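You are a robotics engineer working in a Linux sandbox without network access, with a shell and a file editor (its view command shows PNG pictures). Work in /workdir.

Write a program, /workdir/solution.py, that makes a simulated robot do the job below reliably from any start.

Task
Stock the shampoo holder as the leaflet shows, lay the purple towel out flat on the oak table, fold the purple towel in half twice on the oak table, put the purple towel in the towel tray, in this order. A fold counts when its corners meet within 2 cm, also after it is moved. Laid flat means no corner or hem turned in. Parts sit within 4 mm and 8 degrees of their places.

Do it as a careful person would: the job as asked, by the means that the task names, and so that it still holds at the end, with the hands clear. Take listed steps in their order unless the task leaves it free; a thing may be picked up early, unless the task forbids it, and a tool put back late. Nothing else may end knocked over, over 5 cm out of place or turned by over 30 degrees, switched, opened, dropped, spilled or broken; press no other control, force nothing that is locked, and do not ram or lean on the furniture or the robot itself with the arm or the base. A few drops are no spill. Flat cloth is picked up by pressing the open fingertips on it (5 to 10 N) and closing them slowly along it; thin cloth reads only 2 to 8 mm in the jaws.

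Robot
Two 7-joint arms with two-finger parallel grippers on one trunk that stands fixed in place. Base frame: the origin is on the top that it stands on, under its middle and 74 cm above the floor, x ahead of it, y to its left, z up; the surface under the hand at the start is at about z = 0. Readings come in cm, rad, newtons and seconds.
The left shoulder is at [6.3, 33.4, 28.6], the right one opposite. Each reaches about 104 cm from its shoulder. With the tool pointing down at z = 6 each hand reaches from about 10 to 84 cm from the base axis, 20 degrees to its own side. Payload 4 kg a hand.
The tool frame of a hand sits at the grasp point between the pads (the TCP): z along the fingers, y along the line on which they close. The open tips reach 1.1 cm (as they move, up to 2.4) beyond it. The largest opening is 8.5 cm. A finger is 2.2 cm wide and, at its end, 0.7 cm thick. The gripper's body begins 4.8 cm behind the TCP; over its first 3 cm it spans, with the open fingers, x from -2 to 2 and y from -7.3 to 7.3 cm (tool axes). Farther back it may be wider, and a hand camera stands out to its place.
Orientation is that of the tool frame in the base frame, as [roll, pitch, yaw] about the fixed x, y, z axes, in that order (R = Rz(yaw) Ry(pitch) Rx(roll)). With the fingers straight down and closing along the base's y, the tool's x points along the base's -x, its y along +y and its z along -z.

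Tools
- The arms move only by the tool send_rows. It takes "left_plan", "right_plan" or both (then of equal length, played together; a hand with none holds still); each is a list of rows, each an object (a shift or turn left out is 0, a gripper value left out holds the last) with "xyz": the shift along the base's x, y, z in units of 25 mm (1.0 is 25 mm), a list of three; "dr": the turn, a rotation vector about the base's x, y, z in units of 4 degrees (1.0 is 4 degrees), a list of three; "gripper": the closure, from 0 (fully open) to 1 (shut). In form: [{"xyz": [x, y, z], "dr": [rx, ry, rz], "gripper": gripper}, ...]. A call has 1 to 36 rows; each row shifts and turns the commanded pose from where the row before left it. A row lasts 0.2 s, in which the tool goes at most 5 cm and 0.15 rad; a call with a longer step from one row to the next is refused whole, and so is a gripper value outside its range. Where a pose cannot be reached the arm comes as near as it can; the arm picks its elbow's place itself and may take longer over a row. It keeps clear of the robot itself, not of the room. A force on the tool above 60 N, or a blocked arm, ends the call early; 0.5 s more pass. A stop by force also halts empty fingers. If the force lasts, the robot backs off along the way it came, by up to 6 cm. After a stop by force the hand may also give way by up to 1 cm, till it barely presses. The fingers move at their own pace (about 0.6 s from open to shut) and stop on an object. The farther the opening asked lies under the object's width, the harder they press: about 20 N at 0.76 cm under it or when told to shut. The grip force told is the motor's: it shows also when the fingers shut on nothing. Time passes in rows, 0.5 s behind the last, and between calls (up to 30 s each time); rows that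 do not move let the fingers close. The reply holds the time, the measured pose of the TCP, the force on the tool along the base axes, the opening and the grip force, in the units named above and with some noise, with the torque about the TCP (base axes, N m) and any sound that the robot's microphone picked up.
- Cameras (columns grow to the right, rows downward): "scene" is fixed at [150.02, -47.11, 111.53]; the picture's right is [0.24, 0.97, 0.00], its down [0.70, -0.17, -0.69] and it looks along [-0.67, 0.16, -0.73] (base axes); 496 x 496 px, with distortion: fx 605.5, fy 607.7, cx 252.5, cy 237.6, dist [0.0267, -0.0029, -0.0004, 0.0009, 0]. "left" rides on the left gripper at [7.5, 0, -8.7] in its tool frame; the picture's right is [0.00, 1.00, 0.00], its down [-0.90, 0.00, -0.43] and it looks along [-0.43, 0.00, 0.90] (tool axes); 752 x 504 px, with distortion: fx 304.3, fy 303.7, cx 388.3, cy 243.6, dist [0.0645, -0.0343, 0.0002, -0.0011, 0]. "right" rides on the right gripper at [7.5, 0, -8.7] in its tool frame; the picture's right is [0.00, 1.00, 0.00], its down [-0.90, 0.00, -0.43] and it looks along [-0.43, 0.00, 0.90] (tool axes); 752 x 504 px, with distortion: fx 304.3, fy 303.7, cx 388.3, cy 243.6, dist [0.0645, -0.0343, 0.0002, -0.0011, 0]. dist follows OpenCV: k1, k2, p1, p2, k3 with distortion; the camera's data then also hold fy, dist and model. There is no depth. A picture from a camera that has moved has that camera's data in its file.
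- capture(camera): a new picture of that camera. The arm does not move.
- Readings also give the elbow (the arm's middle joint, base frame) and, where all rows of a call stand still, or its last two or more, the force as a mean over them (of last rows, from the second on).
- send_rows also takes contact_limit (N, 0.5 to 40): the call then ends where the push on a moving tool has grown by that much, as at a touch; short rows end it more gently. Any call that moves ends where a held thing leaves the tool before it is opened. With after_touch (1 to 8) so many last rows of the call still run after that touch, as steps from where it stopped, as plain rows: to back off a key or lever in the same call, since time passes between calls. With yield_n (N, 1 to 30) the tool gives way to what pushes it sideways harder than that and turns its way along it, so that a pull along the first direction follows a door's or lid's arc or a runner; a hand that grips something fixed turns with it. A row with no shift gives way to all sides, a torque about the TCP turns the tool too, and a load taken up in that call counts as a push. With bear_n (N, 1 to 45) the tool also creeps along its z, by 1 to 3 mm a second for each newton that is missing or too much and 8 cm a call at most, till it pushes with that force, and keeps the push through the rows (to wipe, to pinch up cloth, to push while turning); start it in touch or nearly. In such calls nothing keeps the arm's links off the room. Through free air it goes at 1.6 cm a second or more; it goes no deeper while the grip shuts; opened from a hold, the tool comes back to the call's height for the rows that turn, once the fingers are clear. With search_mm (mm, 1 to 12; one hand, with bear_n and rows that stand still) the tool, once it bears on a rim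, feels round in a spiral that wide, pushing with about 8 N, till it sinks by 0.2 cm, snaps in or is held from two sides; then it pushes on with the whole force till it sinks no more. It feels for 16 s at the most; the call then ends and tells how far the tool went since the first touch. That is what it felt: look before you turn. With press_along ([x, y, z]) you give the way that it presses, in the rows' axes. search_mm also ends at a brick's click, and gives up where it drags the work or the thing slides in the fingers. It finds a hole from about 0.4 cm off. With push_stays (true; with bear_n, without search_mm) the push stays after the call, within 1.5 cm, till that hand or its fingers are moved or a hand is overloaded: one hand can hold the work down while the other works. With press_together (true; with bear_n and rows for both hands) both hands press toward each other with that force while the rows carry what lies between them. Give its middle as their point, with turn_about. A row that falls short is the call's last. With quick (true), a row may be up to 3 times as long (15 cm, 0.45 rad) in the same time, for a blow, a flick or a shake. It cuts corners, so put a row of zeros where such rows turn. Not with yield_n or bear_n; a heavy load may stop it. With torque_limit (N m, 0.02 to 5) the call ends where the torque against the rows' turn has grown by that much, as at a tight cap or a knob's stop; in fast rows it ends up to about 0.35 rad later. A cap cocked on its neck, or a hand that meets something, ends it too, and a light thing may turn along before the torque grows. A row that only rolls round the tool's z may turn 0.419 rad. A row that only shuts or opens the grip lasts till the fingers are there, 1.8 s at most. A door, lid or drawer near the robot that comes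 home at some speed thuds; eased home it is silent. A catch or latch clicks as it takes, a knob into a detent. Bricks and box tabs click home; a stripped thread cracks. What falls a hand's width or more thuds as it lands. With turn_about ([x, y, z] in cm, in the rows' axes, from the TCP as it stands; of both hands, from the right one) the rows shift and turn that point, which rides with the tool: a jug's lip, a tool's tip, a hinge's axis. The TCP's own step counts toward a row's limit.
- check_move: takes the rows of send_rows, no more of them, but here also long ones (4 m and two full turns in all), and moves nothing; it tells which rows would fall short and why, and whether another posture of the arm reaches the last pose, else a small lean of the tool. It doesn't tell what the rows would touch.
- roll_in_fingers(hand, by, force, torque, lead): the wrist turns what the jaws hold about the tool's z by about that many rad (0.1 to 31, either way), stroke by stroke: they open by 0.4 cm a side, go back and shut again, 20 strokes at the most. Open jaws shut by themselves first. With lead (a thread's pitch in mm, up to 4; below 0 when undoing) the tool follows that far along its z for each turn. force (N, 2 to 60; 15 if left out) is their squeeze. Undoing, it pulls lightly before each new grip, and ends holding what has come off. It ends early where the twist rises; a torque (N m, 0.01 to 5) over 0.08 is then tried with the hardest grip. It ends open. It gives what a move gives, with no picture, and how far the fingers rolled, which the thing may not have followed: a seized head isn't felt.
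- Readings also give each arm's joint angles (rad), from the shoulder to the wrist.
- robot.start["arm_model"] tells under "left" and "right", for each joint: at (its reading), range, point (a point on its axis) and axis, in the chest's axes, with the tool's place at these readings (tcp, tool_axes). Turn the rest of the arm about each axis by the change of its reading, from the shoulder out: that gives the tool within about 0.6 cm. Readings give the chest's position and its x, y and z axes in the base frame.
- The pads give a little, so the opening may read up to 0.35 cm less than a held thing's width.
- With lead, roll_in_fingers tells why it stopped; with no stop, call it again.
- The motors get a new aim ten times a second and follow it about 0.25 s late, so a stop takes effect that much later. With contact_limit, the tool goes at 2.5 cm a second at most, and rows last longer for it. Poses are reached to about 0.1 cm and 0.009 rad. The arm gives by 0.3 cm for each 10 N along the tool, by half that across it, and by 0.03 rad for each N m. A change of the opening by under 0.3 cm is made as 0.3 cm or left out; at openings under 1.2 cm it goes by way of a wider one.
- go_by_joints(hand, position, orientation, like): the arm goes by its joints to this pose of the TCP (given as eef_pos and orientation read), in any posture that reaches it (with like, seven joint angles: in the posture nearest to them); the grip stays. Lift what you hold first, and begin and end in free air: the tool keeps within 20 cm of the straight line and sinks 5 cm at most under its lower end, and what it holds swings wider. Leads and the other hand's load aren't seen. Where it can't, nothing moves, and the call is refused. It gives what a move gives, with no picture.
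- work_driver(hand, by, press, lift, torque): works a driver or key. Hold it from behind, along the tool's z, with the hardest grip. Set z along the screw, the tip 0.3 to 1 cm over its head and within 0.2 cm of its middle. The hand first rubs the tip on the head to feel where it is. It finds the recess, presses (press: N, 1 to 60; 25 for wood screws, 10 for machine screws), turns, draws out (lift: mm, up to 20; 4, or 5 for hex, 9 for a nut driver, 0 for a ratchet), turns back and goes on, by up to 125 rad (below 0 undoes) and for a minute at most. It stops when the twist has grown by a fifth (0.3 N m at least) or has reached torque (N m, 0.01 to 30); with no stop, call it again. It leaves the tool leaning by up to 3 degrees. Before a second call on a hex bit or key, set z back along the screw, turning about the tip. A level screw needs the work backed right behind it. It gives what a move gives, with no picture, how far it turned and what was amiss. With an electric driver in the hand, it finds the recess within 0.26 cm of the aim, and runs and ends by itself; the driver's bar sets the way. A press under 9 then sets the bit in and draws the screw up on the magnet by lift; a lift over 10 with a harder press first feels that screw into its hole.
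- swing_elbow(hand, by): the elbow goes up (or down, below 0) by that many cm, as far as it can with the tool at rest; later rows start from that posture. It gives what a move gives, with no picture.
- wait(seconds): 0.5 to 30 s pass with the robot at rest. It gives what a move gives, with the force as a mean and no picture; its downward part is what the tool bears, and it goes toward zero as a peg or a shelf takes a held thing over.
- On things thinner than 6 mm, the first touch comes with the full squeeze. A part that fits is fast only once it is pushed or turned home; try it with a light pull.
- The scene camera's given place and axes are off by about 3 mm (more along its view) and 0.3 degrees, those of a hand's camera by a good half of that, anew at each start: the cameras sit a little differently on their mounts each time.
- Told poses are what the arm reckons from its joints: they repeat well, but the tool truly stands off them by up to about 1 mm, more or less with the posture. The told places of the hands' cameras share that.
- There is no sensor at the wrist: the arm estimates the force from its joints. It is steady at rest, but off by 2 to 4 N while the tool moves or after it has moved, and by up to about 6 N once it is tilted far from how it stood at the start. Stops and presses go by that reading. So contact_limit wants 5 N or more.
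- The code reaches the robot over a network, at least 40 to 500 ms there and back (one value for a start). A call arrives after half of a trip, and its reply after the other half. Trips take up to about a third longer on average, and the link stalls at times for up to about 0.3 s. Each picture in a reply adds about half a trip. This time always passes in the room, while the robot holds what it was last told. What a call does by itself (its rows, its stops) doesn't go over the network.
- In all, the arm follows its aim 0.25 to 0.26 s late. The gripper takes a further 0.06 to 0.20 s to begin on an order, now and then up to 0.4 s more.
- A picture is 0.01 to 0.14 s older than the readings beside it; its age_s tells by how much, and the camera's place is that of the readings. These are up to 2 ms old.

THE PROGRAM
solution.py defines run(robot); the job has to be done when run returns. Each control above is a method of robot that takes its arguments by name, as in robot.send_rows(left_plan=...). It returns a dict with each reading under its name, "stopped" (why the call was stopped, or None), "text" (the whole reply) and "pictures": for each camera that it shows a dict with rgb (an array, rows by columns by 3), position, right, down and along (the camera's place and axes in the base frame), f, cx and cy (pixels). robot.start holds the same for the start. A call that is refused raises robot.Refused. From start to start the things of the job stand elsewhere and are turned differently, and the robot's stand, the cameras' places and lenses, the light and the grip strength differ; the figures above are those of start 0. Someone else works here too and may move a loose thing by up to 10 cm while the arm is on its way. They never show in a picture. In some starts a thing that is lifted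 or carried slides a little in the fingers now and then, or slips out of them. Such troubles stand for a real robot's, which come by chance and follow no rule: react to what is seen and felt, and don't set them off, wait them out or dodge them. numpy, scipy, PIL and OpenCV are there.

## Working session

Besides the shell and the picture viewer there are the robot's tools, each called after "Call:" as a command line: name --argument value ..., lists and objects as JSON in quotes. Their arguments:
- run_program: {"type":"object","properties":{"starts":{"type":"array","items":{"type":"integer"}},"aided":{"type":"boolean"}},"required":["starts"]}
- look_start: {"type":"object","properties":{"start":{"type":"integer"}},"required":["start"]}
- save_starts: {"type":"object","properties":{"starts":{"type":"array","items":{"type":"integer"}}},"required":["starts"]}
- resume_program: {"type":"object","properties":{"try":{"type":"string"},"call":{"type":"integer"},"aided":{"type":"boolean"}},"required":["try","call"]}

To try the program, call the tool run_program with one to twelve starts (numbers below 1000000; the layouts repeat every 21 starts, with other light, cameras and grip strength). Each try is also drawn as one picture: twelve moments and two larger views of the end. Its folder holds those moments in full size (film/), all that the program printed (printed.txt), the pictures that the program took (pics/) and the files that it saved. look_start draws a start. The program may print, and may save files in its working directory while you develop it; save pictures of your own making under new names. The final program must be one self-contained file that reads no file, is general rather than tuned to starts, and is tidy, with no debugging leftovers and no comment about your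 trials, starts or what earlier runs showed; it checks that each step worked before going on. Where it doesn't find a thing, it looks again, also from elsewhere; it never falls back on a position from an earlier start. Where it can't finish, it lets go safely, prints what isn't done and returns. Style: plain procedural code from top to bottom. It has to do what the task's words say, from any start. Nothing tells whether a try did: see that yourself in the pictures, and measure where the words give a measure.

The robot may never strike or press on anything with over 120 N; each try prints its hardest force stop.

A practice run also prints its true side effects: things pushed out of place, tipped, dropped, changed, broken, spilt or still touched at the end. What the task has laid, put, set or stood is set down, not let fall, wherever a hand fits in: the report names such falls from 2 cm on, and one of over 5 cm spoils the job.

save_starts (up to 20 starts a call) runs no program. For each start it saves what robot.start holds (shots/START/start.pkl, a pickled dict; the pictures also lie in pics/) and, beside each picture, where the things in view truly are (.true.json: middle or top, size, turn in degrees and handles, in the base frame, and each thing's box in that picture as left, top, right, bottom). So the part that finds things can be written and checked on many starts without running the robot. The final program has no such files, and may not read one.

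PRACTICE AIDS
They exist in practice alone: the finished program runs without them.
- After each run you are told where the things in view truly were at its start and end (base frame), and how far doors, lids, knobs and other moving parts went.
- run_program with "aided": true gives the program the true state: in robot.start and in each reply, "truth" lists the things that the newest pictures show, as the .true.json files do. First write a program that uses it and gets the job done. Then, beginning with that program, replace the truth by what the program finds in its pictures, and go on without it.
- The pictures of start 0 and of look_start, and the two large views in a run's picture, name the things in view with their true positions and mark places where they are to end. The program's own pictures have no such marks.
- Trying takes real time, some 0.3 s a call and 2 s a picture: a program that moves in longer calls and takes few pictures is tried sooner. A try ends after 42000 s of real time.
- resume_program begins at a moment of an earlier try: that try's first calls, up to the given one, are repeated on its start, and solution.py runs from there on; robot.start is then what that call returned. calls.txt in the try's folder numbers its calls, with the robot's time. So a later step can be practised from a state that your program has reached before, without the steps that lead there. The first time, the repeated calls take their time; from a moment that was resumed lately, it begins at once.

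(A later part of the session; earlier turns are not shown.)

```bash
cd /workdir; cat src/a_core.py
```

```text
"""Stock the shampoo holder, then flatten, fold and put away the purple towel.

Lengths are in cm, angles in rad. A pose is (position, rotation matrix) of a hand's TCP;
a path is the same pair with one more leading axis.
"""
import itertools
from contextlib import suppress

import cv2
import numpy as np
from scipy import ndimage, optimize
from scipy.spatial.transform import Rotation

HANDS = ('left', 'right')
SIDE = {'left': 1, 'right': -1}
SHOULDER = {'left': np.array([6.0, 33.0, 28.6]), 'right': np.array([6.0, -33.0, 28.6])}
UPPER_ARM, FOREARM, HAND_LENGTH = 42.08, 31.43, 30.95
CAMERA = np.array([7.5, 0.0, -8.7])
OPEN = 8.5
HEADINGS = np.radians(np.arange(0, 360, 15))
UP = np.array([0.0, 0.0, 1.0])

state = {}       # the robot and its latest readings
world = {}       # name -> (x, y, yaw) of each thing as last seen
frames = {}      # name -> (foot, rotation) of each part for the holder, with z along its axis
blocks = {}      # name -> rounded boxes (x, y, yaw, half length, half width, radius, top) to keep clear of
stocked = set()  # the parts that sit in the holder
lost = set()     # the parts that have to be looked for
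random = np.random.default_rng(0)


class Trouble(Exception):
    """A step did not go as planned."""


# ---------------------------------------------------------------- geometry

def wrap(angle):
    return (angle + np.pi) % (2 * np.pi) - np.pi


def length(v):
    return np.linalg.norm(v, axis=-1)


def unit(v):
    return v / np.maximum(length(v), 1e-9)[..., None]


def direction(angle):
    return np.stack([np.cos(angle), np.sin(angle)], -1)


def bearing(v):
    return np.arctan2(v[..., 1], v[..., 0])


def normal(v):
    return np.stack([-v[..., 1], v[..., 0]], -1)


def at_height(xy, z):
    xy = np.asarray(xy, float)[..., :2]
    return np.concatenate([xy, np.broadcast_to(z, xy.shape[:-1])[..., None]], -1)


def placed(place, points):
    """Points given in a thing's own frame, in the base frame."""
    points = np.array(points, float)
    axis = direction(place[2])
    points[..., :2] = place[:2] + points[..., :1] * axis + points[..., 1:2] * normal(axis)
    return points


def rectangle(size):
    return np.array([[1, 1], [-1, 1], [-1, -1], [1, -1]]) * np.array(size) / 2


def turned(vector):
    return Rotation.from_rotvec(vector).as_matrix()


def tool(heading, tilt=0.0, roll=0.0):
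    """Fingers down, camera facing along heading; tilt swings the fingers forward, roll to the left."""
    return Rotation.from_euler('ZXY', [heading, roll, np.pi - tilt]).as_matrix()


def heading_of(rotation):
    return bearing(rotation[..., :2, 1]) - np.pi / 2


def fingertip(opening):
    """How far the tips reach beyond the TCP at this opening."""
    return 5.7 * np.sqrt(1 - ((opening / 2 - 0.6) / 5.7) ** 2) - 3.3


def at_tip(tips, rotations, width=0.8):
    """Where the TCP is when the lowest part of the fingertips is at these points."""
    across = rotations[..., 0]
    rise = at_height(across * np.clip(across[..., 2:] / 0.4, -1, 1), abs(across[..., 2]))
    return tips + 1.1 * rise + (width / 2 + 0.7) * abs(rotations[..., 2:, 1]) * UP - fingertip(width) * rotations[..., 2]


# ---------------------------------------------------------------- reach and clearance

def pose(hand):
    reading = state['reading']
    rotation = Rotation.from_euler('xyz', reading[hand + '_orientation']).as_matrix()
    return np.array(reading[hand + '_eef_pos'], float), rotation


def opening(hand):
    return state['reading'][hand + '_width']


def force(hand):
    return np.array(state['reading'][hand + '_force'], float)


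def posture(hand, position, rotation):
    """Elbow, wrist, shoulder-to-wrist span, wrist bend and wrist twist with the elbow up."""
    axis = rotation[..., 2]
    wrist = position - HAND_LENGTH * axis
    span = length(wrist - SHOULDER[hand])
    along = unit(wrist - SHOULDER[hand])
    ahead = np.clip((UPPER_ARM ** 2 - FOREARM ** 2 + span ** 2) / (2 * span), 0, UPPER_ARM)[..., None]
    elbow = SHOULDER[hand] + ahead * along + np.sqrt(UPPER_ARM ** 2 - ahead ** 2) * unit(UP - along[..., 2:] * along)
    forearm = unit(wrist - elbow)
    bend = np.arccos(np.clip((forearm * axis).sum(-1), -1, 1))
    hinge = np.cross(forearm, axis)
    twist = np.arctan2((hinge * rotation[..., 0]).sum(-1), (hinge * rotation[..., 1]).sum(-1))
    return elbow, wrist, span, bend, -twist % (2 * np.pi)


def slack(hand, position, rotation):
    """How far inside the arm's limits each pose lies, roughly in cm; below 0 it is out of reach."""
    _, wrist, span, bend, twist = posture(hand, position, rotation)
    offset = wrist - SHOULDER[hand]
    return np.minimum.reduce([71.5 - span, span - 26.0, 30 * (1.97 - bend), 30 * (bend - 0.3),
                              20 * (np.pi - 0.3 - abs(twist - np.pi)),
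                              length(offset[..., :2]) - 14.0, 20 * (2.4 - abs(bearing(offset)))])


def hand_spheres(width):
    """Spheres (x, y, z, radius) in the tool frame that cover fingers, body, camera and wrist."""
    tip = fingertip(width)
    half = [(0.55, width / 2 + 0.35, tip - 0.6, 0.6), (-0.55, width / 2 + 0.35, tip - 0.6, 0.6),
            (0, width / 2 + 0.4, tip - 2.2, 1.15), (0, width / 2 + 0.9, tip - 4.2, 1.6),
            (0, 0.25 * width + 3.2, -4.6, 1.7), (0, 0.12 * width + 4.3, -6.8, 2.1), (0, 1.6, -6.8, 2.1),
            (7.8, 3.0, -10.2, 2.3)]
    middle = [(7.8, 0, -10.2, 2.3), (5.0, 0, -12.5, 2.5), (0, 0, -11.0, 4.2)]
    middle += [(0, 0, -z, 4.7) for z in (15, 19, 23, 27, 31)]
    return np.array(half + [(x, -y, z, r) for x, y, z, r in half] + middle)


def spheres(hand, position, rotation, width, load=None):
    """Centres and radii for hand, load and arm at each pose, and how many of them are not on the arm.

    A load is rows of (x, y, z in the tool frame, drop straight down from there, radius)."""
    own = np.insert(hand_spheres(width), 3, 0.0, axis=1)
    own = own if load is None else np.vstack([own, load])
    centres = position[..., None, :] + own[:, :3] @ np.swapaxes(rotation, -1, -2) - own[:, 3:4] * UP
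    elbow, wrist = (joint[..., None, :] for joint in posture(hand, position, rotation)[:2])
    forearm = wrist + (elbow - wrist) * np.linspace(0.2, 1, 5)[:, None]
    upper_arm = elbow + (SHOULDER[hand] - elbow) * np.linspace(0.12, 0.84, 7)[:, None]
    return np.concatenate([centres, forearm, upper_arm], -2), np.r_[own[:, 4], [4.8] * 5, [5.0] * 7], len(own)


def box_distance(points, boxes):
    """Distance of each point from the nearest of the rounded boxes."""
    x, y, yaw, half_x, half_y, radius, top = np.array(boxes, float).T
    dx, dy = points[..., :1] - x, points[..., 1:2] - y
    a = abs(dx * np.cos(yaw) + dy * np.sin(yaw)) - half_x
    b = abs(dy * np.cos(yaw) - dx * np.sin(yaw)) - half_y
    side = np.hypot(np.maximum(a, 0), np.maximum(b, 0)) + np.minimum(np.maximum(a, b), 0) - radius
    above = points[..., 2:] - top
    return (np.hypot(np.maximum(side, 0), np.maximum(above, 0)) + np.minimum(np.maximum(side, above), 0)).min(-1)


def stand_boxes(hands=HANDS):
    """The robot's camera post and the feet of the given arms."""
    feet = [(*SHOULDER[hand][:2], 0, 0, 0, 5.5, 35) for hand in hands]
    return [(0, 0, 0, 0, 0, 6.0, 16), (0, 0, 0, 0, 0, 3.5, 150)] + feet


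def other(hand):
    return HANDS[1 - HANDS.index(hand)]


def arms_apart(first, second):
    gaps = length(first[0][..., :, None, :] - second[0][..., None, :, :]) - first[1][:, None] - second[1]
    return gaps.min((-1, -2))


def clearance(hand, path, width, load=None, ignore=(), alone=False):
    """The least gap to things, the stand and (unless alone) the other arm at each pose."""
    centres, radii, count = spheres(hand, *path, width, load)
    boxes = stand_boxes([other(hand)]) + [box for name in blocks if name not in ignore for box in blocks[name]]
    gap = (box_distance(centres, boxes) - radii).min(-1)
    gap = np.minimum(gap, (box_distance(centres, stand_boxes([hand])[-1:]) - radii)[..., :count].min(-1))
    gap = np.minimum(gap, (centres[..., 2] - radii)[..., radii > 1.8].min(-1))
    if not alone:
        resting = spheres(other(hand), *pose(other(hand)), opening(other(hand)))
        gap = np.minimum(gap, arms_apart((centres, radii), resting) - 3.0)
    return gap


def leaned(hand, position, rotation, wanted=1.0):
    """The pose leaned outward or inward just enough to be within reach."""
    angles = np.array(sorted(np.arange(-0.6, 1.25, 0.05), key=abs))
    axis = at_height(-normal(unit((position - SHOULDER[hand])[:2])), 0.0)
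    options = turned(angles[:, None] * axis) @ rotation
    room = slack(hand, position[None], options)
    return position, options[np.argmax(np.minimum(room, wanted))]


# ---------------------------------------------------------------- motion

def through(routes, step=4.0):
    """Paths of equal length through the way poses of each hand, none turning past the wrist's stop."""
    paths = {hand: ([], []) for hand in routes}
    for leg in range(len(next(iter(routes.values()))) - 1):
        moves, count = {}, 1
        for hand, poses in routes.items():
            ends = poses[leg:leg + 2]
            joints = [posture(hand, *end) for end in ends]
            start, goal = (bearing(wrist - SHOULDER[hand]) + twist for _, wrist, _, _, twist in joints)
            spin = goal - start + wrap(heading_of(ends[1][1]) - heading_of(ends[0][1]) - goal + start)
            rest = Rotation.from_matrix(turned(-spin * UP) @ ends[1][1] @ ends[0][1].T).as_rotvec()
            moves[hand] = spin, rest
            count = max(count, length(ends[1][0] - ends[0][0]) / step, np.hypot(spin, length(rest)) / 0.135)
        share = np.linspace(0, 1, int(np.ceil(count)) + 1)[1:, None]
        for hand, (spin, rest) in moves.items():
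            (start, rotation), (goal, _) = routes[hand][leg:leg + 2]
            paths[hand][0].append(start + share * (goal - start))
            paths[hand][1].append(turned(share * spin * UP) @ turned(share * rest) @ rotation)
    return {hand: (np.concatenate(path[0]), np.concatenate(path[1])) for hand, path in paths.items()}


def path_through(hand, poses, step=4.0):
    return through({hand: poses}, step)[hand]


def call(control, **arguments):
    try:
        reply = getattr(state['robot'], control)(**arguments)
    except state['robot'].Refused as refusal:
        raise Trouble(f'{control} was refused: {refusal}')
    if 'left_eef_pos' in reply:
        state['reading'] = reply
    return reply


def play(paths, widths=None, **options):
    """Sends the paths, with an opening for each row if given; tells whether they ran to their end."""
    plans = {}
    for hand, (positions, rotations) in paths.items():
        here, facing = pose(hand)
        shifts = np.diff(np.vstack([here, positions]), axis=0) / 2.5
        before = np.concatenate([facing[None], rotations[:-1]])
        turns = Rotation.from_matrix(rotations @ np.swapaxes(before, 1, 2)).as_rotvec(degrees=True) / 4
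        plans[hand] = [{'xyz': shift.tolist(), 'dr': turn.tolist()} for shift, turn in zip(shifts, turns)]
        if widths is not None:
            for row, width in zip(plans[hand], np.broadcast_to(widths, len(shifts))):
                row['gripper'] = float(np.clip(1 - width / OPEN, 0, 1))
    for first in range(0, len(next(iter(plans.values()))), 36):
        reply = call('send_rows', **{hand + '_plan': rows[first:first + 36] for hand, rows in plans.items()}, **options)
        for hand, (positions, rotations) in paths.items():
            here, facing = pose(hand)
            last = min(first + 36, len(positions)) - 1
            astray = Rotation.from_matrix(facing @ rotations[last].T).magnitude()
            if reply['stopped'] or length(here - positions[last]) > 1.5 or astray > 0.12:
                return False
    return True


def move(routes, step=3.0, width=None, **options):
    """Moves each hand straight from where it is through its way poses."""
    return play(through({hand: [pose(hand)] + poses for hand, poses in routes.items()}, step), width, **options)


def set_opening(hands, width):
    row = {'gripper': float(np.clip(1 - width / OPEN, 0, 1))}
    call('send_rows', **{hand + '_plan': [row] for hand in hands})


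def detours(hand, start, goal, low):
    """Ever higher and more roundabout lists of way poses between two poses; to stay low, it goes round things first."""
    positions, rotations = path_through(hand, [start, goal])

    def lifted(end, height, shift=(0.0, 0.0)):
        return leaned(hand, at_height(end[0][:2] + shift, max(height, end[0][2])), end[1])

    def roundabout(height, scatter):
        middle = random.choice(positions), random.choice(rotations)
        return [lifted(start, random.uniform(0, height), random.normal(0, 3, 2)),
                lifted(middle, height, random.normal(0, scatter, 2)),
                lifted(goal, random.uniform(0, height), random.normal(0, 3, 2))]

    yield []
    for height in range(10, 47, 2 if low else 6):
        yield [lifted(start, height), lifted(goal, height)]
        yield from (roundabout(height, 10) for _ in range(25 * low))
    yield from (roundabout(random.uniform(12, 48), 14) for _ in range(400))


def route(hand, start, goal, width, load=None, ignore=(), step=4.0):
    """A path that is within reach and clear of everything, or None. A load is kept low and over the table."""
    ends = np.array([start[0], goal[0]]), np.array([start[1], goal[1]])
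    end_gaps, end_slack = clearance(hand, ends, width, load, ignore), slack(hand, *ends)
    if arms_apart(spheres(hand, *goal, width), spheres(other(hand), *pose(other(hand)), opening(other(hand)))) < 1.5:
        return None
    for ways in detours(hand, start, goal, load is not None):
        positions, rotations = path = path_through(hand, [start] + ways + [goal], min(step, 2.5))
        if slack(hand, *path).min() < min(0, end_slack.min() - 0.3):
            continue
        if load is not None and within(world['table'], TABLE, positions).min() < min(10, within(world['table'], TABLE, ends[0]).min() - 2):
            continue
        from_ends = length(positions[:, None] - ends[0])
        needed = np.minimum(2.5, (end_gaps - 0.3 + 0.2 * from_ends).min(1))
        if (clearance(hand, path, width, load, ignore) >= needed).all():
            return path_through(hand, [start] + ways + [goal], step)
    return None


def raise_elbow(hand):
    """The elbow drifts sideways as the wrist turns; this brings it back to the top, where all plans assume it."""
    off = posture(hand, *pose(hand))[0] - state['reading'][hand + '_elbow']
    if length(off) > 9:
        t = state['reading']['clock']
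        call('swing_elbow', hand=hand, by=float(off[2] + 1))
        log('   elbow', r1(off), r1(posture(hand, *pose(hand))[0] - state['reading'][hand + '_elbow']), r1(state['reading']['clock'] - t))


def travel(hand, goal, width=None, load=None, ignore=(), step=4.0):
    """Takes a hand round all obstacles to a pose, setting its opening on the way if one is given."""
    path = route(hand, pose(hand), goal, max(opening(hand), width or 0), load, ignore, step)
    if path is None:
        raise Trouble(f'the {hand} hand has no free way')
    for first in range(0, len(path[0]), 14):
        raise_elbow(hand)
        if not play({hand: [part[first:first + 14] for part in path]}, width):
            raise Trouble(f'the {hand} hand did not arrive')
    raise_elbow(hand)


def overhead(hand, azimuth, radius=42.0, height=42.0, tilt=-0.45):
    """A high pose, its azimuth counted toward the arm's own side."""
    azimuth *= SIDE[hand]
    return at_height(SHOULDER[hand][:2] + radius * direction(azimuth), height), tool(azimuth + np.pi, tilt)


def contorted(hand):
    """Whether the shoulder has swung through to its other posture, which lies close to the joints' stops."""
    return abs(state['reading'][hand + '_joint angles'][2]) > 1.6


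def park(hand):
    goal = overhead(hand, 0.7, radius=38.0, height=38.0, tilt=-0.2)
    if length(pose(hand)[0] - goal[0]) > 1:
        travel(hand, goal, OPEN)
    if contorted(hand):
        log('   contorted', hand)
        straighten(hand, goal)


def straighten(hand, goal):
    """Lifts a hand clear, then goes to a high pose in the elbow-up posture that all plans assume."""
    position, rotation = pose(hand)
    if position[2] < 36:
        inward = unit(position - SHOULDER[hand])[:2] * np.clip(length((position - SHOULDER[hand])[:2]) - 55, 0, 6)
        move({hand: [(at_height(position[:2] - inward, 37.0), rotation)]})
    elbow, wrist, span, bend, twist = posture(hand, *goal)
    flex = np.arccos((span ** 2 - UPPER_ARM ** 2 - FOREARM ** 2) / (2 * UPPER_ARM * FOREARM))
    joints = [-SIDE[hand] * bearing(wrist - SHOULDER[hand]), np.arccos(unit(elbow - SHOULDER[hand])[2]),
              0, flex, 0, bend, SIDE[hand] * (np.pi - twist)]
    call('go_by_joints', hand=hand, position=goal[0].tolist(), like=[float(angle) for angle in joints],
         orientation=Rotation.from_matrix(goal[1]).as_euler('xyz').tolist())


def draw_back():
    """Takes both hands up and out of the way, by their joints if no planned way gets them there."""
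    for hand in sorted(HANDS, key=lambda hand: -pose(hand)[0][2]):
        try:
            park(hand)
        except Trouble:
            with suppress(Trouble):
                straighten(hand, overhead(hand, *SURVEY[0]))
```

```bash
cd /workdir; cat src/c_stock.py
```

```text
# ---------------------------------------------------------------- stocking the holder

def fit_holder(view, place):
    """The holder's place in a view, and the contrast, up to 1, along the worse pair of its edges."""
    view, corners = without(view, ['leaflet', 'holder'] + list(PARTS)), at_height(rectangle(HOLDER), PLATE)
    place = fit_place([view], 'dark', place, corners, 1.5, 0.18)[0]
    points, tangents, _ = polygon_outline(corners, 0.4)(None)
    outward = at_height(-normal(tangents), 0.0)
    (inner, seen), (outer, also) = [sample(view, 'dark', placed(place, points + step * outward)) for step in (-0.3, 0.3)]
    weights = abs(tangents[:, :2]).T * seen * also
    return place, (weights @ (inner - outer) / (weights.sum(1) + 1)).min()


def locate_holder(hand):
    """Notes exactly where the holder stands, and returns a view from straight above it."""
    for least in (0.58, 0.3, 0.3, 0.3, 0.3):
        before = world['holder']
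        view = look_down(hand, before, 29)
        place, quality = fit_holder(view, before)
        log('holder', r1(place, 2), r1(quality, 2), TRUTH['shampoo holder']['centre'], TRUTH['shampoo holder']['yaw'])
        if quality < least:
            views = [look_down(hand, before[:2] + 12 * direction(angle), 38) for angle in np.arange(3) * 2.1 + random.random()]
            nearby = length(GRID - before[:2]) < 25
            place = find_rectangle(from_above(views, 'dark', PLATE)[1] * nearby, from_above(views, 'oak')[1] * nearby, HOLDER, 2.0)[0]
            place[2] = before[2] + wrap(2 * (place[2] - before[2])) / 2
        note('holder', place)
        if quality >= least and length(place[:2] - before[:2]) < 2:
            return view
    raise Trouble('the holder was not found')


def calibrate(hand):
    """Looks at the holder from four sides, to learn how the camera sits and which way round the holder is."""
    locate_holder(hand)
    views, rows, seen = [], [np.eye(5)[2:] * 0.1], [np.zeros(3)]
    outline = polygon_outline(at_height(rectangle(HOLDER), PLATE), 0.4)
    for turn, tilt in ((0.9, -0.05), (2.4, -0.45), (3.9, -0.05), (5.4, -0.45)):
        headings = bearing(world['holder'][:2] - SHOULDER[hand][:2]) + turn + np.arange(-0.45, 0.5, 0.15)
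        view = look_down(hand, world['holder'], 29, headings=headings, tilts=(tilt, -0.25, -0.5 - tilt))
        place, quality = fit_holder(view, world['holder'])
        if quality > 0.3 and length(place[:2] - world['holder'][:2]) < 1:
            frame = at_height(place, 0.0), turned(place[2] * UP)
            view = without(view, ['leaflet'] + list(PARTS))
            seen.append(fit_outline([without(view, ['holder'])], 'dark', frame, outline, np.eye(6)[:3], 0.3, 0.18)[0][0])
            rows.append(np.c_[np.eye(3)[:, :2], -view['axes'].T])
            views.append((view, place))
    if len(views) < 3:
        raise Trouble('the holder was not seen well')
    solution = np.linalg.lstsq(np.vstack(rows), np.concatenate(seen), rcond=None)[0]
    log('calib', hand, r1(solution, 2), r1(np.std(np.vstack(rows) @ solution - np.concatenate(seen)), 3))
    state['mount', hand] = solution[2:]
    label = np.array([(x, y, PLATE) for x in np.linspace(-1.4, 1.4, 20) for y in (-6.55, -6.35, -6.15)])
    light = [sum(np.prod(sample(view, 'light', placed(place + (0, 0, flip), label)), 0).mean() for view, place in views)
             for flip in (0, np.pi)]
    log('label', r1(light, 2))
    note('holder', (*solution[:2], world['holder'][2] + np.pi * np.argmax(light)))


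def in_seat(name, frame):
    return frame[1][2, 2] > 0.995 and length(frame[0] - at_height(seat(name), PLATE)) < 0.5


def fit_loose_part(views, name, place):
    """The frame of a part near a place that may stand, lean or lie, and how well it fits."""
    part, views = PARTS[name], [without(view, ['leaflet']) for view in views]

    def agreement(points):
        values, seen = np.moveaxis([sample(view, part['colour'], points) for view in views], 1, 0)
        return (values * seen).sum(0) / np.maximum(seen.sum(0), 2)

    points = np.concatenate([at_height(GRID[length(GRID - place) < 12], height) for height in np.arange(0.5, 11)])
    votes = agreement(points)
    centre, fits = points[votes >= 0.85 * votes.max()].mean(0), []
    for azimuth, lean in [(0, 0)] + [(azimuth, lean) for lean in (0.5, 1.1, 1.6, 2.2, 2.9) for azimuth in HEADINGS[::2]]:
        rotation = turned(azimuth * UP) @ turned((0, lean, 0))
        start = centre - np.mean(part['coloured']) * rotation[:, 2], rotation
        freedoms = np.vstack([np.eye(6)[:3], np.c_[np.zeros((2, 3)), rotation.T[:2]]])
        (origin, rotation), quality = fit_part(views, name, start, freedoms, 2.0)
        lowest = min(origin[2] + end * rotation[2, 2] - radius * length(rotation[:2, 2]) for radius, *ends in part['sections'] for end in ends)
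        afloat = max(-lowest, lowest - (3.0 if within(world['holder'], HOLDER, origin) > -4 else 0.8), 0)
        colour = agreement(origin + np.outer(part['coloured'], rotation[:, 2])).mean()
        fits.append((quality + 0.5 * colour - 0.2 * afloat + 0.15 * (rotation[2, 2] > 0.99), origin, rotation))
    score, origin, rotation = max(fits, key=lambda fit: fit[0])
    log('search', name, r1(score, 2), r1(centre), r1(origin, 2), r1(rotation[:, 2], 2), 'centre', r1(origin + rotation[:, 2] * part['sections'][-1][2] / 2), tr(name))
    if rotation[2, 2] < 0.99:
        return (origin, rotation), score
    gaps = {thing: length(origin[:2] - seat(thing)) for thing in PARTS}
    levels = [0.0] if within(world['holder'], HOLDER, origin) < -1 else [PARTS[thing]['ring'][1] for thing in PARTS if gaps[thing] < 6]
    levels = [PLATE] if gaps[name] < 0.7 else levels + [PLATE] * (min(gaps.values()) < 1.2 or not levels)
    return fit_part(views, name, upright(origin, min(levels, key=lambda level: abs(level - origin[2]))), SLIDE, 0.6)[0], score


def search_part(name):
    """Finds a part that has been moved or has fallen: first near to where it was, then on the whole table."""
    for wide in (False, True, True):
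        views = tour(0.15) if wide else [look_down(hand_near(frames[name][0]), frames[name][0], 36)]
        place, score = spot_part(views, name)
        if score > 0.12:
            hand = hand_near(place)
            views = [look_down(hand, place + 11 * direction(angle), 28) for angle in np.arange(4) * np.pi / 2 + random.random()]
            frame, score = fit_loose_part(views, name, place)
            if score > 0.7:
                note_part(name, frame)
                (stocked.add if in_seat(name, frame) else stocked.discard)(name)
                lost.discard(name)
                return
    raise Trouble(f'the {name} was not found')


def locate_part(hand, name):
    """Notes exactly where an upright part is."""
    for _ in range(3):
        origin = frames[name][0]
        view = look_down(hand, origin, origin[2] + PARTS[name]['sections'][-1][2] + 17)
        frame, quality = fit_crown(view, name, fit_part([view], name, frames[name], SLIDE)[0])
        log('nadir', r1(frame[0], 2), r1(quality, 2), tr(name))
        if quality < 0.55:
            break
        note_part(name, frame)
        if length(frame[0] - origin) < 1.5:
            return
    if state['setbacks'] < 2:
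        raise Trouble(f'the {name} was not seen where it was')


def grip_position(name, frame, rotation):
    """Where the TCP is when the pads hold a part, with the fingertips off the table."""
    width, height = PARTS[name]['grip']
    position = frame[0] + height * frame[1][:, 2] - (fingertip(width) - 1.1) * rotation[..., 2]
    lowest = np.max([at_tip(0.15 * UP, rotation, width + gap)[..., 2] for gap in (0, finger_gap())], 0)
    return at_height(position, np.maximum(position[..., 2], lowest))


def rise_to_clear(name):
    """How far above its grip the hand must be for the fingertips to clear a part."""
    return max(PARTS[name]['sections'][-1][2] - PARTS[name]['grip'][1], 2.0) + 3.0


def finger_gap():
    """How much wider than a part the fingers open to take it; less once roomier ways have failed."""
    return 2.4 if state['setbacks'] < 2 else 1.3


def grip_room(hand, name, frame, rotations, gap):
    """How roomy each way of holding a part is, on the straight way down to it; below 0 it does not work."""
    positions = np.array([grip_position(name, frame, rotations) + rise * UP for rise in range(0, 11, 2)])
    path = positions, np.broadcast_to(rotations, (6, *rotations.shape))
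    free = clearance(hand, path, PARTS[name]['grip'][0] + gap, ignore=[name, 'towel'], alone=True).min(0)
    reach, least = slack(hand, *path).min(0), 0.1 - 0.2 * min(state['setbacks'], 7)
    return np.minimum(free - least, 3.0) + np.minimum(reach, 4.0) / 2 - 20 * (np.maximum(least - free, 0) + np.maximum(-reach, 0))


def lies(name):
    return frames[name][1][2, 2] < np.cos(0.9)


def frame_to_grip(name):
    """A part's frame; for one that lies, a frame that leans by just as much as the hand is to turn it."""
    (origin, rotation), height = frames[name], PARTS[name]['grip'][1]
    if not lies(name):
        return frames[name]
    lean = min(np.arccos(max(rotation[2, 2], -1)) - PARTS[name]['settles'], 1.55)
    pads = np.maximum(origin + height * rotation[:, 2], (-np.inf, -np.inf, 1.9))
    rotation = turned(bearing(rotation[:, 2]) * UP) @ turned((0, lean, 0))
    return pads - height * rotation[:, 2], rotation


def plan_part(name, hands):
    """How to stand a part in its seat, or else on a bare place: (hand, rotation to take, target, rotation to put), or None."""
    frame = frame_to_grip(name)
    axis = frame[1][:, 2]
    lean, tilts = np.arccos(np.clip(axis[2], -1, 1)), np.arange(-1.5, 1.51 if lies(name) else 0.8, 0.15)
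    takes = puts = np.array([[tool(heading, tilt) for heading in HEADINGS] for tilt in tilts])
    if lean > 0:
        takes = np.array([[tool(bearing(axis), tilt - lean), tool(bearing(axis) + np.pi, tilt + lean)] for tilt in tilts])
    take_room = {hand: grip_room(hand, name, frame, takes, finger_gap()) for hand in hands}
    for target in ([] if lies(name) else [at_height(seat(name), PLATE)]) + free_spots(name, frame[0]):
        plans = []
        for hand in hands:
            for k in np.flatnonzero(take_room[hand].max(1) > 0):
                put_room = grip_room(hand, name, upright(target, target[2]), puts[k], 1.6)
                score = take_room[hand][k].max() + put_room.max() - 3 * abs(tilts[k]) + 3 * (('mount', hand) in state)
                if put_room.max() > 0:
                    plans.append((score + random.normal(0, min(state['setbacks'], 2)), hand,
                                  takes[k, take_room[hand][k].argmax()], target, puts[k, put_room.argmax()]))
        if plans:
            best = max(plans, key=lambda plan: plan[0])
            log('plan', name, best[1], r1(best[0]), r1(target), r1(best[2][:, 2], 2), r1(best[4][:, 2], 2))
            return best[1:]
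    log('no plan', name)
    return None


def free_spots(name, near):
    """Some bare places on the table with room for a part and the hand, the nearest first."""
    cells = at_height(GRID[::8, ::8].reshape(-1, 2), 0.0)
    boxes = stand_boxes() + [box for thing in blocks if thing != name for box in blocks[thing]]
    free = (within(world['table'], TABLE, cells) > 9) & (box_distance(cells, boxes) > 8) & (within(world['tray'], TRAY, cells) < 0)
    return sorted(cells[free], key=lambda cell: length(cell[:2] - near[:2]))[:40:4]


def view_in_hand(hand):
    """A view of the hand's camera, in the tool frame."""
    view, (position, rotation) = look(hand), pose(hand)
    return dict(view, position=(view['position'] - position) @ rotation, axes=view['axes'] @ rotation)


def follow_slide(name, held, before, after):
    """The frame of a held part after it may have slid, from matching its looks in two views."""
    origin, rotation = held
    rays = np.stack(np.meshgrid(np.arange(-0.3, 0.3, 0.01), np.arange(-0.3, 0.6, 0.01), 1.0), -1).reshape(-1, 3) @ before['axes']
    depths = np.arange(6.0, 22.0, 0.1)
    inside = in_sections((before['position'] - origin + depths[:, None, None] * rays) @ rotation, PARTS[name]['sections'], 0.15)
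    skin = (before['position'] + depths[inside.argmax(0), None] * rays)[inside.any(0)]
    skin = skin[sample(before, 'edge', skin)[1] > 0]
    pads = origin + PARTS[name]['grip'][1] * rotation[:, 2]

    def moved(points, change):
        return pads + (change[0], 0, change[1]) + (points - pads) @ turned((0, change[2] / 4, 0)).T

    def pattern(view, points):
        values = np.array([sample(view, layer, points)[0] for layer in ('edges', 'colour')])
        return unit(values - values.mean(1, keepdims=True))

    def mismatch(change):
        return 0.05 * length(change) - (wanted * pattern(after, moved(skin, change))).sum()

    change = np.zeros(3)
    for blur in (6.0, 3.0, 1.5):
        for view in (before, after):
            view['edges'] = cv2.GaussianBlur(np.sqrt(view['edge']), (0, 0), blur)
            view['colour'] = cv2.GaussianBlur(view[PARTS[name]['colour']], (0, 0), blur)
        wanted, simplex = pattern(before, skin), change + np.eye(4)[:, 1:] * blur / 8
        change = optimize.minimize(mismatch, change, method='Nelder-Mead',
                                   options=dict(initial_simplex=simplex, xatol=0.02, fatol=0.001)).x
    log('slide', r1(change, 2), r1([mismatch(np.zeros(3)), mismatch(change)], 2))
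    if length(change) < 0.35 or mismatch(np.zeros(3)) - mismatch(change) < 0.4:
        return held
    return moved(origin, change), turned((0, change[2] / 4, 0)) @ rotation


def pick_part(hand, name, frame, rotation):
    """Grips a part and lifts it a little; returns its frame in the tool frame and a view of it there."""
    width = PARTS[name]['grip'][0]
    position = grip_position(name, frame, rotation)
    travel(hand, (position + rise_to_clear(name) * UP, rotation), width + finger_gap())
    seen, quality = fit_part([look(hand)], name, frames[name], SLIDE, 1.0)
    log('pre', r1(seen[0] - frames[name][0], 2), r1(quality, 2), tr(name))
    if quality < 0.3 or length(seen[0] - frames[name][0]) > 0.7:
        raise Trouble(f'the {name} is no longer where it was')
    arrived = move({hand: [(position, rotation)]}, 0.5, contact_limit=8)
    if not arrived and length(pose(hand)[0] - position) > 1.0 * lies(name):
        raise Trouble(f'the fingers met something on the way down to the {name}')
    set_opening([hand], width - 0.9)
    log('grip', opening(hand), rel(hand, name))
    if abs(opening(hand) - width + 0.1) > 0.45:
        raise Trouble(f'the {name} is not in the fingers')
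    position, rotation = pose(hand)
    held = (frame[0] - position) @ rotation, rotation.T @ frame[1]
    held[0][1] = -PARTS[name]['grip'][1] * held[1][1, 2]
    view = view_in_hand(hand)
    if not move({hand: [(position + 4 * UP, rotation)]}, 1.5):
        raise Trouble(f'the {name} slipped')
    return held, view


def standing(held, foot, rotation):
    """The pose, near to a rotation, in which a held part stands upright on a point."""
    axis = rotation @ held[1][:, 2]
    rotation = turned(np.cross(axis, UP)) @ rotation
    return foot - rotation @ held[0], rotation


def part_load(name, held):
    return np.array([(*(held[0] + height * held[1][:, 2]), 0, radius) for radius, bottom, top in PARTS[name]['sections']
                     for height in np.arange(bottom + radius / 2, top + radius / 2, 1.5)])


def bring_part(hand, name, held, view, target, rotation):
    """Carries a held part over a point and lowers it till it touches; returns its frame in the hand."""
    load = part_load(name, held)
    low, high = (standing(held, at_height(target, height), rotation) for height in (5.0, 14.0))
    try:
        travel(hand, low, load=load, ignore=[name], step=2.5)
    except Trouble:
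        if not holds(hand, name):
            raise
        travel(hand, high, load=load, ignore=[name], step=2.5)
        move({hand: [low]}, 1.5)
    held = follow_slide(name, held, view, view_in_hand(hand))
    log('hover', rel(hand, name), r1(held[0] + held[1][:, 2] * PARTS[name]['sections'][-1][2] / 2, 2), r1(target, 2), true_seat(name))
    if holds(hand, name) and move({hand: [standing(held, at_height(target, 4.0), rotation)]}, 1.0):
        move({hand: [standing(held, target - 0.7 * UP, rotation)]}, 0.25, contact_limit=6)
    if not holds(hand, name):
        raise Trouble(f'the {name} slipped')
    return held


def holds(hand, name):
    return abs(opening(hand) - PARTS[name]['grip'][0] + 0.1) < 0.5


def release_part(hand, name):
    set_opening([hand], PARTS[name]['grip'][0] + 1.6)
    position, rotation = pose(hand)
    move({hand: [(position + rise_to_clear(name) * UP, rotation)]}, 2.0)


def plan_shift(name):
    """How to lay a lying part on a bare place with its top toward the arm: (hand, frame and rotation to take, pose to put)."""
    (origin, rotation), height, best = frames[name], PARTS[name]['grip'][1], (0.0,)
    axis = rotation[:, 2]
    leans = np.array(list(itertools.product((0, np.pi), np.arange(-1.05, 1.1, 0.15), np.arange(-2, 3) * 0.25)))
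    takes = np.array([tool(bearing(axis) + flip, tilt, roll) for flip, tilt, roll in leans])
    for hand, slide in itertools.product(HANDS, np.linspace(0, PARTS[name]['leeway'], 3)):
        frame = origin - slide * axis, rotation
        take_room = grip_room(hand, name, frame, takes, finger_gap())
        take_room = np.where(take_room > 0, take_room - abs(leans) @ (0, 1, 4), -np.inf)
        take = takes[take_room.argmax()]
        for spot in free_spots(name, SHOULDER[hand] + (50, 0, 0))[:5] if np.isfinite(take_room.max()) else []:
            for astray in np.arange(-2, 4) * np.pi / 3:
                spin = turned((bearing(SHOULDER[hand] - spot) + astray - bearing(axis)) * UP)
                laid = spot + 1.9 * UP - height * spin @ axis, spin @ rotation
                put_room = grip_room(hand, name, laid, spin @ take, 1.6)
                score = 10 + take_room.max() + min(put_room, 3) - 2 * abs(astray) - 0.3 * slide
                score += random.normal(0, min(state['setbacks'], 4) / 4)
                if put_room > 0 and score > best[0]:
                    best = score, hand, frame, take, (grip_position(name, laid, spin @ take), spin @ take)
    if len(best) == 1:
        raise Trouble(f'there is no room to take the {name}')
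    return best[1:]


def shift_part(name):
    """Moves a part that cannot be stood up where it lies."""
    hand, frame, take, (position, rotation) = plan_shift(name)
    log('shift', hand, r1(position), r1(take[:, 2], 2), r1(rotation[:, 2], 2))
    park(other(hand))
    held = pick_part(hand, name, frame, take)[0]
    travel(hand, (position + 6 * UP, rotation), load=part_load(name, held), ignore=[name], step=2.5)
    move({hand: [(position - 0.5 * UP, rotation)]}, 0.4, contact_limit=6)
    release_part(hand, name)
    note_part(name, (position + rotation @ held[0], rotation @ held[1]))
    lost.add(name)


def stock_part(hand, name):
    """Takes a part to its seat; one that lies or is awkward to hold is stood on a bare place instead."""
    if frames[name][1][2, 2] == 1:
        locate_part(hand, name)
    plan = plan_part(name, [hand])
    if plan is None and lies(name):
        return shift_part(name)
    if plan is None:
        raise Trouble(f'there is no room to take the {name}')
    _, take, target, put = plan
    held, view = pick_part(hand, name, frame_to_grip(name), take)
    now = bring_part(hand, name, held, view, target, put)

    def sunk():
        return (pose(hand)[0] + pose(hand)[1] @ now[0])[2] < (PLATE + PARTS[name]['ring'][1]) / 2

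    log('down', r1(pose(hand)[0] + pose(hand)[1] @ now[0], 2), r1(force(hand)), rel(hand, name))
    if target[2] > 0 and not sunk():
        call('send_rows', **{hand + '_plan': [{}] * 3}, bear_n=8, search_mm=7, press_along=[0, 0, -1])
        log('SEARCH', r1(pose(hand)[0] + pose(hand)[1] @ now[0], 2), r1(force(hand)), rel(hand, name))
        if not sunk():
            move({hand: [(pose(hand)[0] + 3 * UP, pose(hand)[1])]}, 1.0)
            target = max(free_spots(name, target), key=lambda spot: grip_room(hand, name, upright(spot), put, 1.6))
            bring_part(hand, name, held, view, target, put)
    release_part(hand, name)
    if lies(name):
        lost.add(name)
    note_part(name, upright(target, target[2]))
    log('left', tr(name), true_seat(name))
    if target[2] > 0:
        stocked.add(name)
        state['setbacks'] = 0


def let_go_of_part(name):
    """After a mishap: sets down what a hand may still hold, and counts the part as lost."""
    for hand in [hand for hand in HANDS if opening(hand) < OPEN - 0.5]:
        position, rotation = pose(hand)
        if holds(hand, name):
            with suppress(Trouble):
                spot = at_height(free_spots(name, position)[0], 14.0)
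                travel(hand, (spot, rotation), load=np.array([(0, 0, 2, drop, 3.0) for drop in (0, 4)]), ignore=[name], step=2.5)
            move({hand: [(at_height(pose(hand)[0], 2.0), pose(hand)[1])]}, 0.5, contact_limit=6)
        frames[name] = upright(pose(hand)[0])
        if pose(hand)[0][2] < 24:
            release_part(hand, name)
    blocks.pop(name, None)
    lost.add(name)


def check_holder(hand):
    """Notes where the holder stands now, and counts as lost each part that no longer sits in its seat."""
    park(other(hand))
    if ('mount', hand) not in state:
        calibrate(hand)
    view = locate_holder(hand)
    for name in stocked:
        frame, quality = fit_crown(view, name, frames[name])
        log('check', name, r1(length(frame[0] - frames[name][0]), 2), r1(quality, 2))
        if quality < 0.35 or not in_seat(name, frame):
            lost.add(name)


def stock_holder():
    """Seats the parts in the leaflet's order, checking all that are seated each time."""
    hand = min(HANDS, key=lambda hand: length(world['holder'][:2] - SHOULDER[hand][:2]))
    for _ in range(30):
        name = None
        try:
            searched = set(lost)
            for part in searched:
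                search_part(part)
            missing = [part for part in PARTS if part not in stocked]
            plan = plan_part(missing[0], HANDS) if missing else None
            hand = plan[0] if plan else hand
            check_holder(hand)
            lost.difference_update(searched)
            if not lost and not missing:
                return
            if not lost:
                name = missing[0]
                stock_part(hand, name)
        except Trouble as trouble:
            log('TROUBLE', trouble, name and tr(name))
            state['setbacks'] += 1
            if name:
                let_go_of_part(name)
            draw_back()
    raise Trouble('a part would not go into its seat')
```

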